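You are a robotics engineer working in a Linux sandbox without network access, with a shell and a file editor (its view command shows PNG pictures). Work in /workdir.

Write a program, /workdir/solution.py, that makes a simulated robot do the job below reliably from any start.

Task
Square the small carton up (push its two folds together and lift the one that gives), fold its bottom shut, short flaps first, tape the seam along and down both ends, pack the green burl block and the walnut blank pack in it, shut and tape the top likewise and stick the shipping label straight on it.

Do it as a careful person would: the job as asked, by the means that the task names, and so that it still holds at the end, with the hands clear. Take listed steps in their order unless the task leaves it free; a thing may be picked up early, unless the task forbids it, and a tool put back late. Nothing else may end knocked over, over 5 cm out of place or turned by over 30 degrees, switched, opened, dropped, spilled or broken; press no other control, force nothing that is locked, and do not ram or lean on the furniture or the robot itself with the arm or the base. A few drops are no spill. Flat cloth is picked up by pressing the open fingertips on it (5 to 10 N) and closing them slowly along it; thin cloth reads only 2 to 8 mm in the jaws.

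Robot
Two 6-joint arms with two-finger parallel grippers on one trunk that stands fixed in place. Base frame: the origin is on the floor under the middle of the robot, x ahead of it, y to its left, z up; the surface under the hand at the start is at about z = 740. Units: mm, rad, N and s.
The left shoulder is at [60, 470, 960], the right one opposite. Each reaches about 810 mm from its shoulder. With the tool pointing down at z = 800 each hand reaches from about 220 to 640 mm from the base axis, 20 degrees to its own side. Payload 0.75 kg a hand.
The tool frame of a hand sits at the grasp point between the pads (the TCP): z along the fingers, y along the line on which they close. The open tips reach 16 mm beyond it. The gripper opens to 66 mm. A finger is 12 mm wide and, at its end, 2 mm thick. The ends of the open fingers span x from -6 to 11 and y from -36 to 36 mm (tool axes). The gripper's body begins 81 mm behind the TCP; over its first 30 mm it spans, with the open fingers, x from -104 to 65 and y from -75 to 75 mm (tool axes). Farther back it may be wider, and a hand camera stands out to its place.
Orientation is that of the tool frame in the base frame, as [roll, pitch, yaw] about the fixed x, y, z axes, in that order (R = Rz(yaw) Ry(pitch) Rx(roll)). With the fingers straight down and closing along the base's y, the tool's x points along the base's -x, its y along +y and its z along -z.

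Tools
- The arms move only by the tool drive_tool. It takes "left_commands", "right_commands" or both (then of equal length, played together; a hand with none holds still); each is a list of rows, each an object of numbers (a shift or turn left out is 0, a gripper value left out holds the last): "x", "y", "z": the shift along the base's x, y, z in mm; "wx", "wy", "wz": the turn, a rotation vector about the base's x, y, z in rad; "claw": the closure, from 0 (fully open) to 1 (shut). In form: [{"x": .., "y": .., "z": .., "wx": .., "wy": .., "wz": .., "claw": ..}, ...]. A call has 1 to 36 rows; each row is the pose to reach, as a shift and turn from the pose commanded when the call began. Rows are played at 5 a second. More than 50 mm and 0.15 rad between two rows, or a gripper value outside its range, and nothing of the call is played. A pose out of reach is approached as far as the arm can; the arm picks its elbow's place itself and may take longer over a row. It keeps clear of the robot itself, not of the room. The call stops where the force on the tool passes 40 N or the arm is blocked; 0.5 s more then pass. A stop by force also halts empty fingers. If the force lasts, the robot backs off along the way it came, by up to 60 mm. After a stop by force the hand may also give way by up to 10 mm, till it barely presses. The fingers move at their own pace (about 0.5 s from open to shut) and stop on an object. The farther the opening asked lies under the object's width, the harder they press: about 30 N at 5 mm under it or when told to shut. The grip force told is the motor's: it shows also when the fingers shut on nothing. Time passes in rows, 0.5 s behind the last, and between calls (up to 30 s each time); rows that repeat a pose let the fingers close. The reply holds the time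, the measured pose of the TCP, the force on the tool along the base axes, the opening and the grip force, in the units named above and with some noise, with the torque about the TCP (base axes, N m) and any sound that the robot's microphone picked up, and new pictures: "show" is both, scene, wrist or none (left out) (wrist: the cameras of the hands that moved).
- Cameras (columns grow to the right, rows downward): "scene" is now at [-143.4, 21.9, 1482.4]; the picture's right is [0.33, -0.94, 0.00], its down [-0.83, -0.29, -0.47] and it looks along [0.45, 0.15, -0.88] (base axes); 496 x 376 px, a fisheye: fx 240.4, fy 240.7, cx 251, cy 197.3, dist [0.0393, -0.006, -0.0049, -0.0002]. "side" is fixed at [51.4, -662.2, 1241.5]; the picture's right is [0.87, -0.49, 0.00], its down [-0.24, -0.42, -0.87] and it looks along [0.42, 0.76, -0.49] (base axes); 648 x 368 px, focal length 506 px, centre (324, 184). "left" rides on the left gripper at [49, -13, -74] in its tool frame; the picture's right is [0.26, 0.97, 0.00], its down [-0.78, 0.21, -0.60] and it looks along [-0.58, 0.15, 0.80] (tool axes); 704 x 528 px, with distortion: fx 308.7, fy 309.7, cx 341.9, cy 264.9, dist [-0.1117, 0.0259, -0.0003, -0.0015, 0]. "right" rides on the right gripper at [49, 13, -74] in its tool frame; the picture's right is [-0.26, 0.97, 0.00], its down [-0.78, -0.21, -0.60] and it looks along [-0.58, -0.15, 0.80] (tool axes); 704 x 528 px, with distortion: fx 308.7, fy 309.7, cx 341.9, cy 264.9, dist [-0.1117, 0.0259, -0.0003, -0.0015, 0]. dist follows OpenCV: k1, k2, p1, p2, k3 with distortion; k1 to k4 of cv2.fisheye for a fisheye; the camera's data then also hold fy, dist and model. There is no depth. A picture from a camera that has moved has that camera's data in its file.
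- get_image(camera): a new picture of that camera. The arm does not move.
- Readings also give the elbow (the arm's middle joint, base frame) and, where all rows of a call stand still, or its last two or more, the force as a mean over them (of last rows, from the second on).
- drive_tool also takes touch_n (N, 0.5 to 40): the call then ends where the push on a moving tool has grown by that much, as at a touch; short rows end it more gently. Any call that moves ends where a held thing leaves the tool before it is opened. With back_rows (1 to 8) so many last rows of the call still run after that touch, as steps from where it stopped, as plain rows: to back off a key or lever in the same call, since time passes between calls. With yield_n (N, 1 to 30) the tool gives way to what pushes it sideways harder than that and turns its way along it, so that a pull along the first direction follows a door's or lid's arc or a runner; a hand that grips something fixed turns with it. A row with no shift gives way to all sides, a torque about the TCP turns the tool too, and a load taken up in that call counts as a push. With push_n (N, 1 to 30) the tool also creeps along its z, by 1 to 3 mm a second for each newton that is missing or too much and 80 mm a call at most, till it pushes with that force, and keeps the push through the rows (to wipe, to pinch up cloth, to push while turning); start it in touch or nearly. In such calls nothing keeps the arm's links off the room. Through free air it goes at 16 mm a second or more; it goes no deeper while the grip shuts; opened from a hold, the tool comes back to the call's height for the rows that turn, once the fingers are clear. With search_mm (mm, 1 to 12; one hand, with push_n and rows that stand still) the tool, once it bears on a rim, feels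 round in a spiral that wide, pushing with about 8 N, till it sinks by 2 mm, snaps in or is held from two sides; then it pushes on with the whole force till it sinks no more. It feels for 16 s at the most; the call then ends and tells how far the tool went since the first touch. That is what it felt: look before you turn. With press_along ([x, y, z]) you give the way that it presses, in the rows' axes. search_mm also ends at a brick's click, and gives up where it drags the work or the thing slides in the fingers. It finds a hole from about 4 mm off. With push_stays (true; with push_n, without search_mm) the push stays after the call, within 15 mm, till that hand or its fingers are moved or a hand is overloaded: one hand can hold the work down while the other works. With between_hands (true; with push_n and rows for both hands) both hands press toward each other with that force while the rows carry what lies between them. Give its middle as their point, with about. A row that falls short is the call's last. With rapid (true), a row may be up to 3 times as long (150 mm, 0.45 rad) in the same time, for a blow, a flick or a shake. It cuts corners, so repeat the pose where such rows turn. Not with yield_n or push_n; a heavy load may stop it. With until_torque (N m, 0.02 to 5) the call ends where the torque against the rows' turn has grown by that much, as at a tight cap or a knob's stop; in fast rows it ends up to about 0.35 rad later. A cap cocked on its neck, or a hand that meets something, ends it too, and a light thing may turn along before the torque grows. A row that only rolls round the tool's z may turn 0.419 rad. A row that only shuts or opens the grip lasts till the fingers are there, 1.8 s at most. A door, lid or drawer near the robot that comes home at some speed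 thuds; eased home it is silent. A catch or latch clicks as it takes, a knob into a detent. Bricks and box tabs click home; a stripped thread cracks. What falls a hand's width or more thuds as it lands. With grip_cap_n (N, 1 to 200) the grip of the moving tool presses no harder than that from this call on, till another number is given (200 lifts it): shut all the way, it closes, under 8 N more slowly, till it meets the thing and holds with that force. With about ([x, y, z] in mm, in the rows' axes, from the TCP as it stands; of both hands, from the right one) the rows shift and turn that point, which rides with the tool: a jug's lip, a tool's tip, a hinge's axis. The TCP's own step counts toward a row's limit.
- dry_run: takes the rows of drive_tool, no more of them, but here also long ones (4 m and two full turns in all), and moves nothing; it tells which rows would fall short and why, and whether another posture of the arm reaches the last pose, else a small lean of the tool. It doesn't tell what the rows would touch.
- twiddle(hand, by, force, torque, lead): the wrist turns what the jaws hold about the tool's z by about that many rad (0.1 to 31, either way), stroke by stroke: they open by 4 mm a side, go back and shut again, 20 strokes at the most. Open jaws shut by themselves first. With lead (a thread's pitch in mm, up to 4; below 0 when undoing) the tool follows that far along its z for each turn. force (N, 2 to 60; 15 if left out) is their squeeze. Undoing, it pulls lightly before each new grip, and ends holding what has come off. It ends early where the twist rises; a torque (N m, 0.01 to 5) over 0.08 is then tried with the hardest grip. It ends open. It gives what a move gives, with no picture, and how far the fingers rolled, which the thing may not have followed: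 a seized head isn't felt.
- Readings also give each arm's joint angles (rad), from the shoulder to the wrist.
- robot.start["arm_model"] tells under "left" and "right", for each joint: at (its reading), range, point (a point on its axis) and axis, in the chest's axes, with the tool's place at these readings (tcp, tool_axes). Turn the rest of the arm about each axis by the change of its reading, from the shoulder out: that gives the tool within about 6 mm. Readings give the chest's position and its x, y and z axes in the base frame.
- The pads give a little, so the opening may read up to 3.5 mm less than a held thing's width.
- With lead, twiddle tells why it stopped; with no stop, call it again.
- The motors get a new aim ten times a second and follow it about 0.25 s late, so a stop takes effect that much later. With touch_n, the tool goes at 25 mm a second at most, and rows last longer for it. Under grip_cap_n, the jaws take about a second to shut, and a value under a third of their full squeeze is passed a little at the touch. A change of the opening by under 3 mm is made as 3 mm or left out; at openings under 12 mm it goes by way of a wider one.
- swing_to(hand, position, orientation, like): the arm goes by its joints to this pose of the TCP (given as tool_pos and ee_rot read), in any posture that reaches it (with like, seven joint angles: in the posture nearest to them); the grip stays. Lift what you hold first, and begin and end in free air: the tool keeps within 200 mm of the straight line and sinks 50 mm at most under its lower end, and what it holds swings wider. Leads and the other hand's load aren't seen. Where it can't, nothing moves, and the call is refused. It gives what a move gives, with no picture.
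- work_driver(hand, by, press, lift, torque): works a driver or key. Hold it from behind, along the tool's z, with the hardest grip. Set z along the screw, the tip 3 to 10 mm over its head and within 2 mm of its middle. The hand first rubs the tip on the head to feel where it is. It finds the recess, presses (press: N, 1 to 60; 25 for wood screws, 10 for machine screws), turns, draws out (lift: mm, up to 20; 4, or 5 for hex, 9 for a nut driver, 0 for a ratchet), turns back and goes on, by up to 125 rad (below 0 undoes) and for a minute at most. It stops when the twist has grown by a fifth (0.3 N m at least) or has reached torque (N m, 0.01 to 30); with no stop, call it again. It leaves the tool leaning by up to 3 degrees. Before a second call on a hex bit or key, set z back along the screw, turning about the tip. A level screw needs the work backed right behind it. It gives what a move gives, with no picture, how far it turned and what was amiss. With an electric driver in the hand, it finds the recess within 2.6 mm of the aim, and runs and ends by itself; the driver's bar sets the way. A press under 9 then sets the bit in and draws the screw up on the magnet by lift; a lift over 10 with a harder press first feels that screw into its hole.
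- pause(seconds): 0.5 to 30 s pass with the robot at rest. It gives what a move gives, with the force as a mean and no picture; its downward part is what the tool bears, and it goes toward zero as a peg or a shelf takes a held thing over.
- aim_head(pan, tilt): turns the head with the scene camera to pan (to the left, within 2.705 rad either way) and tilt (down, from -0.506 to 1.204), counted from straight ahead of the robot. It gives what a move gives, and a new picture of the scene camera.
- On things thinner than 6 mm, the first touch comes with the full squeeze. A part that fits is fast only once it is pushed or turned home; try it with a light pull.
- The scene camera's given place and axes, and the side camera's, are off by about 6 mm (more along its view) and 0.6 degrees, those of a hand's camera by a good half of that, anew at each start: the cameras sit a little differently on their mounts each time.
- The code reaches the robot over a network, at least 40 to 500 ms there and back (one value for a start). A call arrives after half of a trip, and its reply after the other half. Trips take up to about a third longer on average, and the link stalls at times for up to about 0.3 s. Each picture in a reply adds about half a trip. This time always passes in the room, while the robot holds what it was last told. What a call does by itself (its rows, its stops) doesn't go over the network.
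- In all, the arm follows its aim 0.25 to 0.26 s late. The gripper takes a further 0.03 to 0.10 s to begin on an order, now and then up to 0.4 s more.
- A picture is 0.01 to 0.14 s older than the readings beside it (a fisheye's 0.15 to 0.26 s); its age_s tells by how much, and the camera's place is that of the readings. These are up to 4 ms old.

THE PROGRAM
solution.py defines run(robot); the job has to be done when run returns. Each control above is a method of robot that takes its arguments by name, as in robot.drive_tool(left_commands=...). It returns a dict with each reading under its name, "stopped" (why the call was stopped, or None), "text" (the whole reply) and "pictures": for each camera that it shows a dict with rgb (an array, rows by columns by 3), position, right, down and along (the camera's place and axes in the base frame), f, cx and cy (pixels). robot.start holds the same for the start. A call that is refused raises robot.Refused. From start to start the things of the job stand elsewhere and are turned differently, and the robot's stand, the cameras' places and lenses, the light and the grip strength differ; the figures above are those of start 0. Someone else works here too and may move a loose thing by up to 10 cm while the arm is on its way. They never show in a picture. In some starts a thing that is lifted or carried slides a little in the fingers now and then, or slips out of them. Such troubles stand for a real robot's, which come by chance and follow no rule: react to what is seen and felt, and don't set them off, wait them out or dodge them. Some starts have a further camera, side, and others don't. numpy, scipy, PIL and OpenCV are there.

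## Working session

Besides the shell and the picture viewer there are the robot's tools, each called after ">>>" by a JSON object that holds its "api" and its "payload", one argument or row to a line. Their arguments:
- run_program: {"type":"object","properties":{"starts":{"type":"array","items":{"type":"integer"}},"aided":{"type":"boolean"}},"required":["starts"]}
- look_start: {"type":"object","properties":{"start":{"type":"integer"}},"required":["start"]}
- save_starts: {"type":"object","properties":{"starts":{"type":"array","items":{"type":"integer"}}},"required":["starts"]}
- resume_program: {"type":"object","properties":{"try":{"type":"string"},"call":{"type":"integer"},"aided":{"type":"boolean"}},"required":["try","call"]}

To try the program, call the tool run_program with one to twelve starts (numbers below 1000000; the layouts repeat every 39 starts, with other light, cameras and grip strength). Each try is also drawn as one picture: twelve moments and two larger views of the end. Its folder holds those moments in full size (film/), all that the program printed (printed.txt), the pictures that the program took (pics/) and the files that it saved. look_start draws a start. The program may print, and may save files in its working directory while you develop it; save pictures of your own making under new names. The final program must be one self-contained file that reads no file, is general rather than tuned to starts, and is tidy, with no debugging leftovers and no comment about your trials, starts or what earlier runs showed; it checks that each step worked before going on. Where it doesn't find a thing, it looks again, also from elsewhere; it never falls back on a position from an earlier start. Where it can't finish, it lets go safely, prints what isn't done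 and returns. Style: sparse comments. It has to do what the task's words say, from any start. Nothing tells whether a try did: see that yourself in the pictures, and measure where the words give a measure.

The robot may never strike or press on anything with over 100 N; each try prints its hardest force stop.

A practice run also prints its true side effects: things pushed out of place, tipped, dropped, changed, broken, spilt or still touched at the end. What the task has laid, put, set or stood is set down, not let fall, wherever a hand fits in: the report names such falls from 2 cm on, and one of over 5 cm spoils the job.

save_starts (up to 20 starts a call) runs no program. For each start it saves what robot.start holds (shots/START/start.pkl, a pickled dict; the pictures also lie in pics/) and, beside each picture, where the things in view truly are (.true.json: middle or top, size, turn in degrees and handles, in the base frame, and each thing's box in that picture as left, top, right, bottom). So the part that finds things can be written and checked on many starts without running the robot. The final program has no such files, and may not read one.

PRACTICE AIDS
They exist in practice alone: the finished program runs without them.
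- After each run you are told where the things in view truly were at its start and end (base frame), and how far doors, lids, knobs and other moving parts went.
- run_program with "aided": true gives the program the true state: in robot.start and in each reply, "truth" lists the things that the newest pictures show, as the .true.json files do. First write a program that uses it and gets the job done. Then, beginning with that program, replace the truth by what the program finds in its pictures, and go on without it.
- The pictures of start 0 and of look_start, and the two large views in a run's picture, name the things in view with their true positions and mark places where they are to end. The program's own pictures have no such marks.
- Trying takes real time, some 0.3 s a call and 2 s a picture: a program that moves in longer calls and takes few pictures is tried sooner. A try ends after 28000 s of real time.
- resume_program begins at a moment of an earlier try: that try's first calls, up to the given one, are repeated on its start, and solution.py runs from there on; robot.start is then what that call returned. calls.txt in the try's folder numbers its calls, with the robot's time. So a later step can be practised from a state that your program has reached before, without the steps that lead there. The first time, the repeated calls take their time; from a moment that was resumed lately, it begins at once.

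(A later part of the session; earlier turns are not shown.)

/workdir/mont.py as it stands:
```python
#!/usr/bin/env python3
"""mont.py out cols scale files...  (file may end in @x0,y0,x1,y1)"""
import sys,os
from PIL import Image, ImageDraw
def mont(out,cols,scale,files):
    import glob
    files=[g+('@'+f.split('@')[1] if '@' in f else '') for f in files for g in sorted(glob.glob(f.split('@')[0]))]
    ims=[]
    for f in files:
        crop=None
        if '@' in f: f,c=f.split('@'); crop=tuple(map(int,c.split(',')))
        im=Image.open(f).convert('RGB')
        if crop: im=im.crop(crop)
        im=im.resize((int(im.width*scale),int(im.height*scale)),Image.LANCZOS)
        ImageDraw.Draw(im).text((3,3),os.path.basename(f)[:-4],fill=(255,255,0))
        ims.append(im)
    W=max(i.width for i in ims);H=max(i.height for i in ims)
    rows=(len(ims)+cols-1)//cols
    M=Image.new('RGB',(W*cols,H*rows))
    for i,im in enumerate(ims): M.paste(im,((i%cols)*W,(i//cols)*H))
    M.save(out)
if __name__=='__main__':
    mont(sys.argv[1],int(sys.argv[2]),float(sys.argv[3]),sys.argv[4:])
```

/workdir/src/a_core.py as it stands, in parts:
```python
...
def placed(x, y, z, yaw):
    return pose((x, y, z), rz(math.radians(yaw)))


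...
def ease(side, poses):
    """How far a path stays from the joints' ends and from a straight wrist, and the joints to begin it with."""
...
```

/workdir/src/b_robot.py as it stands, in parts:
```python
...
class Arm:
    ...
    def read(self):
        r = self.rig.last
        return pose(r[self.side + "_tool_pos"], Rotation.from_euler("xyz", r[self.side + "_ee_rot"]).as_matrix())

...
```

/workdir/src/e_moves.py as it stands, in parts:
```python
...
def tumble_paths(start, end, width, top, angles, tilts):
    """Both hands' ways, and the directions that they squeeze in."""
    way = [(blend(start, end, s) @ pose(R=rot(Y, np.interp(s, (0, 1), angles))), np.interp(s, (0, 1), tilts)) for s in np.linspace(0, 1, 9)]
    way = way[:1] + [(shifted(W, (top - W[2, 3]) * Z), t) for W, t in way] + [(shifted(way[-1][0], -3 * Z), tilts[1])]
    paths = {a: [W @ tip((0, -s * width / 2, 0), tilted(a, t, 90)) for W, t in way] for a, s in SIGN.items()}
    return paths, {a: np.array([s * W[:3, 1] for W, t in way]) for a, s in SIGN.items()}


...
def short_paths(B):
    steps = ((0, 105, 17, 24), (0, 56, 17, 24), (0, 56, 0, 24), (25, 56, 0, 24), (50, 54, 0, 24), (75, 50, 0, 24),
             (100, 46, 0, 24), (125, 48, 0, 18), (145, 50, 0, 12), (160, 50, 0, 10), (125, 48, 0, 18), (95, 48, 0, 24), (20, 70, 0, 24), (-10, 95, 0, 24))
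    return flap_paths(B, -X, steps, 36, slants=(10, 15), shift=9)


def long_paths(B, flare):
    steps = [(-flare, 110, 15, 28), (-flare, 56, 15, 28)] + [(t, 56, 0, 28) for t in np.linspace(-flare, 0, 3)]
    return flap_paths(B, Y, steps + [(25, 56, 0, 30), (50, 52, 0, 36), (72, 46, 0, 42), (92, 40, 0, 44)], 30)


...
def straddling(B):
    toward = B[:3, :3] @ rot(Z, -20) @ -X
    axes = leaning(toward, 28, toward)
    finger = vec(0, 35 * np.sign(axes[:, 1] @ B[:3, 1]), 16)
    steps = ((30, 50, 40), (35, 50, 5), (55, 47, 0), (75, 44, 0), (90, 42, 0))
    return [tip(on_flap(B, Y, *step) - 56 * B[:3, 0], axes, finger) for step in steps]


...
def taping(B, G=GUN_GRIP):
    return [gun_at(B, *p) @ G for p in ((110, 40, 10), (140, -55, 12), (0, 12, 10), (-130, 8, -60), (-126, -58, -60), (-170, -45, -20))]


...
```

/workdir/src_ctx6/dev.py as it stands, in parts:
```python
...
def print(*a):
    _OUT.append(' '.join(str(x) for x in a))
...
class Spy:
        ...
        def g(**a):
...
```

```bash
cd /workdir; ls pics start0 | head -30; python3 mont.py v/a.png 3 0.7 'runs/066*/pics/0[01][027]_left.png' 2>&1 | tail -1; python3 - <<'E'
from lib import *
im=Image.open('shots/20/pics/000_right.png'); im.save('v/b.png')
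E
```

```text
pics:

start0:
pics
```

View /workdir/v/a.png

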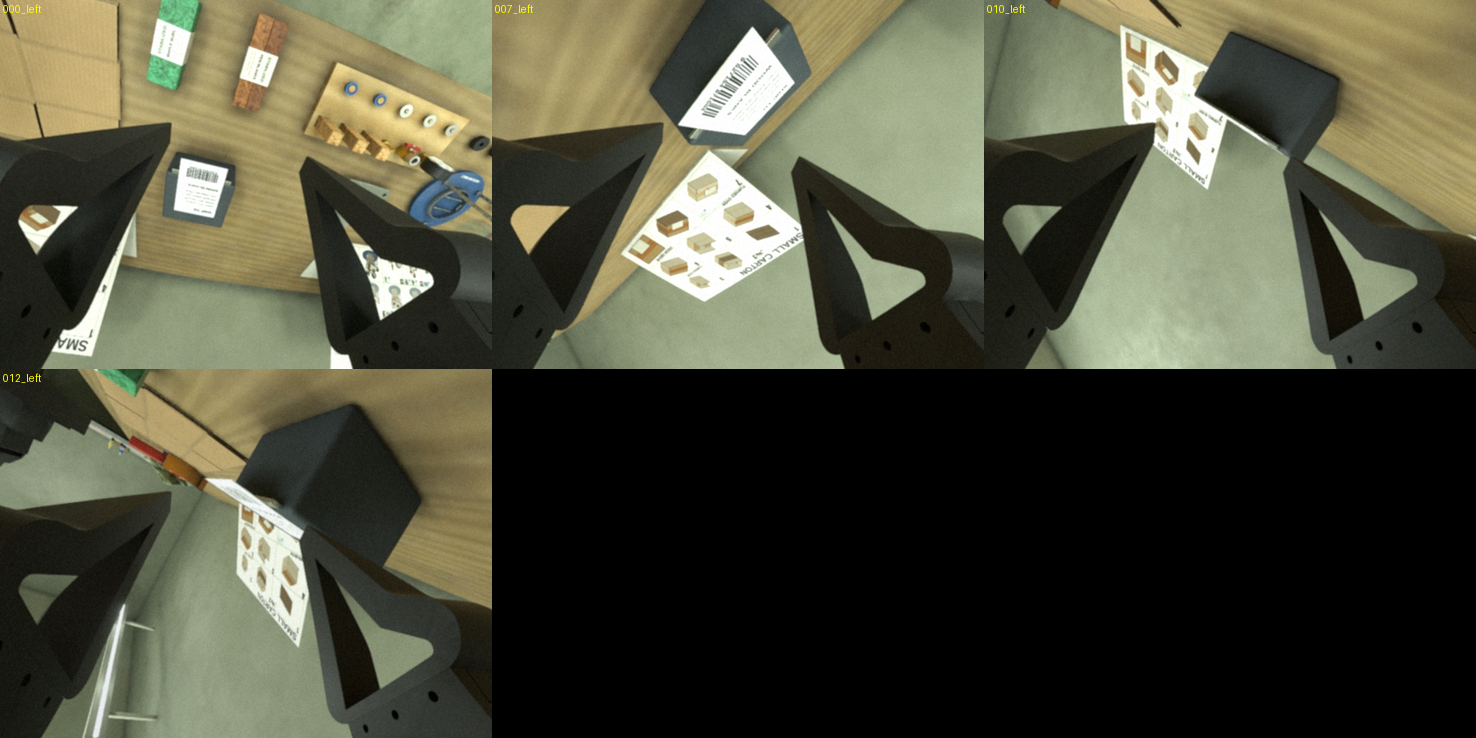

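View /workdir/v/b.png

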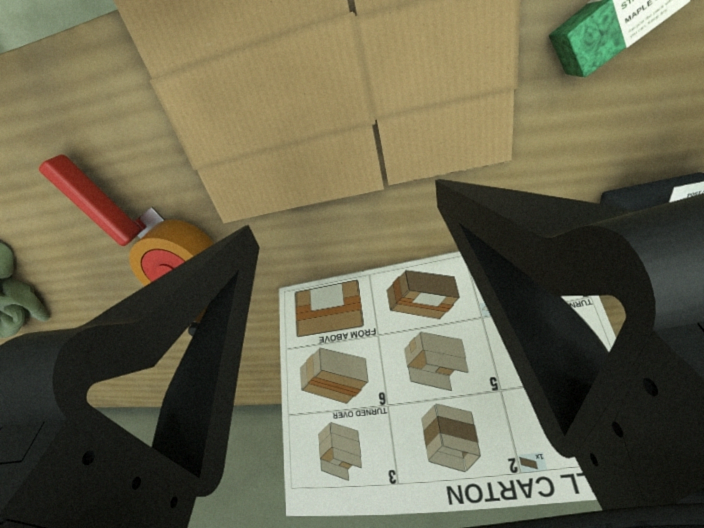

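```bash
cd /workdir; cat > r2.py <<'E'
from plib import *
exec(open('src/e_moves.py').read())
def m(paths): return min(ease(a,p)[0] for a,p in paths.items())
xs=(345,365,385,410)
for yaw in (-22,-28,-35,-42):
  for y in (-90,-110,-130):
    f=lambda g:' '.join('%5.2f'%max(g(x),-1) for x in xs)
    print(yaw,y,'shorts',f(lambda x:m(short_paths(placed(x,y,917,yaw)))),'| longs',f(lambda x:min(m(long_paths(placed(x,y,917,yaw),0)),ease('left',straddling(placed(x,y,917,yaw)))[0])),'| tape',f(lambda x:ease('right',taping(placed(x,y,917,yaw)))[0]),'| flip',f(lambda x:m(tumble_paths(placed(x,y,854,yaw),placed(x,-180,806,0),157,925,(180,0),(110,76))[0])))
E
time python3 r2.py
```

```text
-22 -90 shorts  0.30  0.18 -1.00 -1.00 | longs  0.26  0.29  0.30  0.30 | tape  0.30  0.30  0.30  0.20 | flip  0.07  0.13  0.19  0.19
-22 -110 shorts  0.30  0.30 -0.05 -1.00 | longs  0.28  0.30  0.30  0.22 | tape  0.30  0.30  0.30  0.29 | flip  0.07  0.13  0.19  0.19
-22 -130 shorts  0.30  0.21  0.19 -1.00 | longs  0.30  0.30  0.24  0.30 | tape  0.30  0.30  0.30  0.30 | flip  0.07  0.13  0.19  0.14
-28 -90 shorts  0.30  0.21  0.22 -1.00 | longs  0.30  0.30  0.22  0.27 | tape  0.30  0.30  0.30  0.30 | flip  0.07  0.13  0.19  0.11
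-28 -110 shorts  0.30  0.30  0.30 -1.00 | longs  0.30  0.21  0.24  0.29 | tape  0.30  0.30  0.30  0.30 | flip  0.07  0.13  0.15  0.04
-28 -130 shorts  0.30  0.30  0.21  0.10 | longs  0.20  0.21  0.27  0.30 | tape  0.30  0.30  0.30  0.30 | flip  0.07  0.13  0.09 -0.04
-35 -90 shorts  0.30  0.30  0.29  0.24 | longs  0.30  0.26  0.23  0.20 | tape  0.30  0.30  0.30  0.30 | flip -0.01  0.08  0.03 -1.00
-35 -110 shorts  0.30  0.30  0.30  0.30 | longs  0.27  0.23  0.20  0.30 | tape  0.30  0.30  0.30  0.30 | flip  0.07  0.06 -0.07 -1.00
-35 -130 shorts  0.30  0.30  0.29  0.26 | longs  0.24  0.20  0.30  0.23 | tape  0.30  0.30  0.30  0.30 | flip  0.07 -0.03 -1.00 -1.00
-42 -90 shorts  0.30  0.30  0.30  0.30 | longs  0.24  0.27  0.30  0.30 | tape  0.30  0.30  0.30  0.30 | flip -1.00 -1.00 -1.00 -1.00
-42 -110 shorts  0.30  0.30  0.30  0.30 | longs  0.27  0.30  0.30  0.16 | tape  0.30  0.30  0.30  0.30 | flip -1.00 -1.00 -1.00 -1.00
-42 -130 shorts  0.30  0.30  0.30  0.25 | longs  0.27  0.25  0.21 -1.00 | tape  0.30  0.30  0.30  0.30 | flip -1.00 -1.00 -1.00 -1.00
real	0m2.852s
user	0m2.948s
sys	0m0.074s
```

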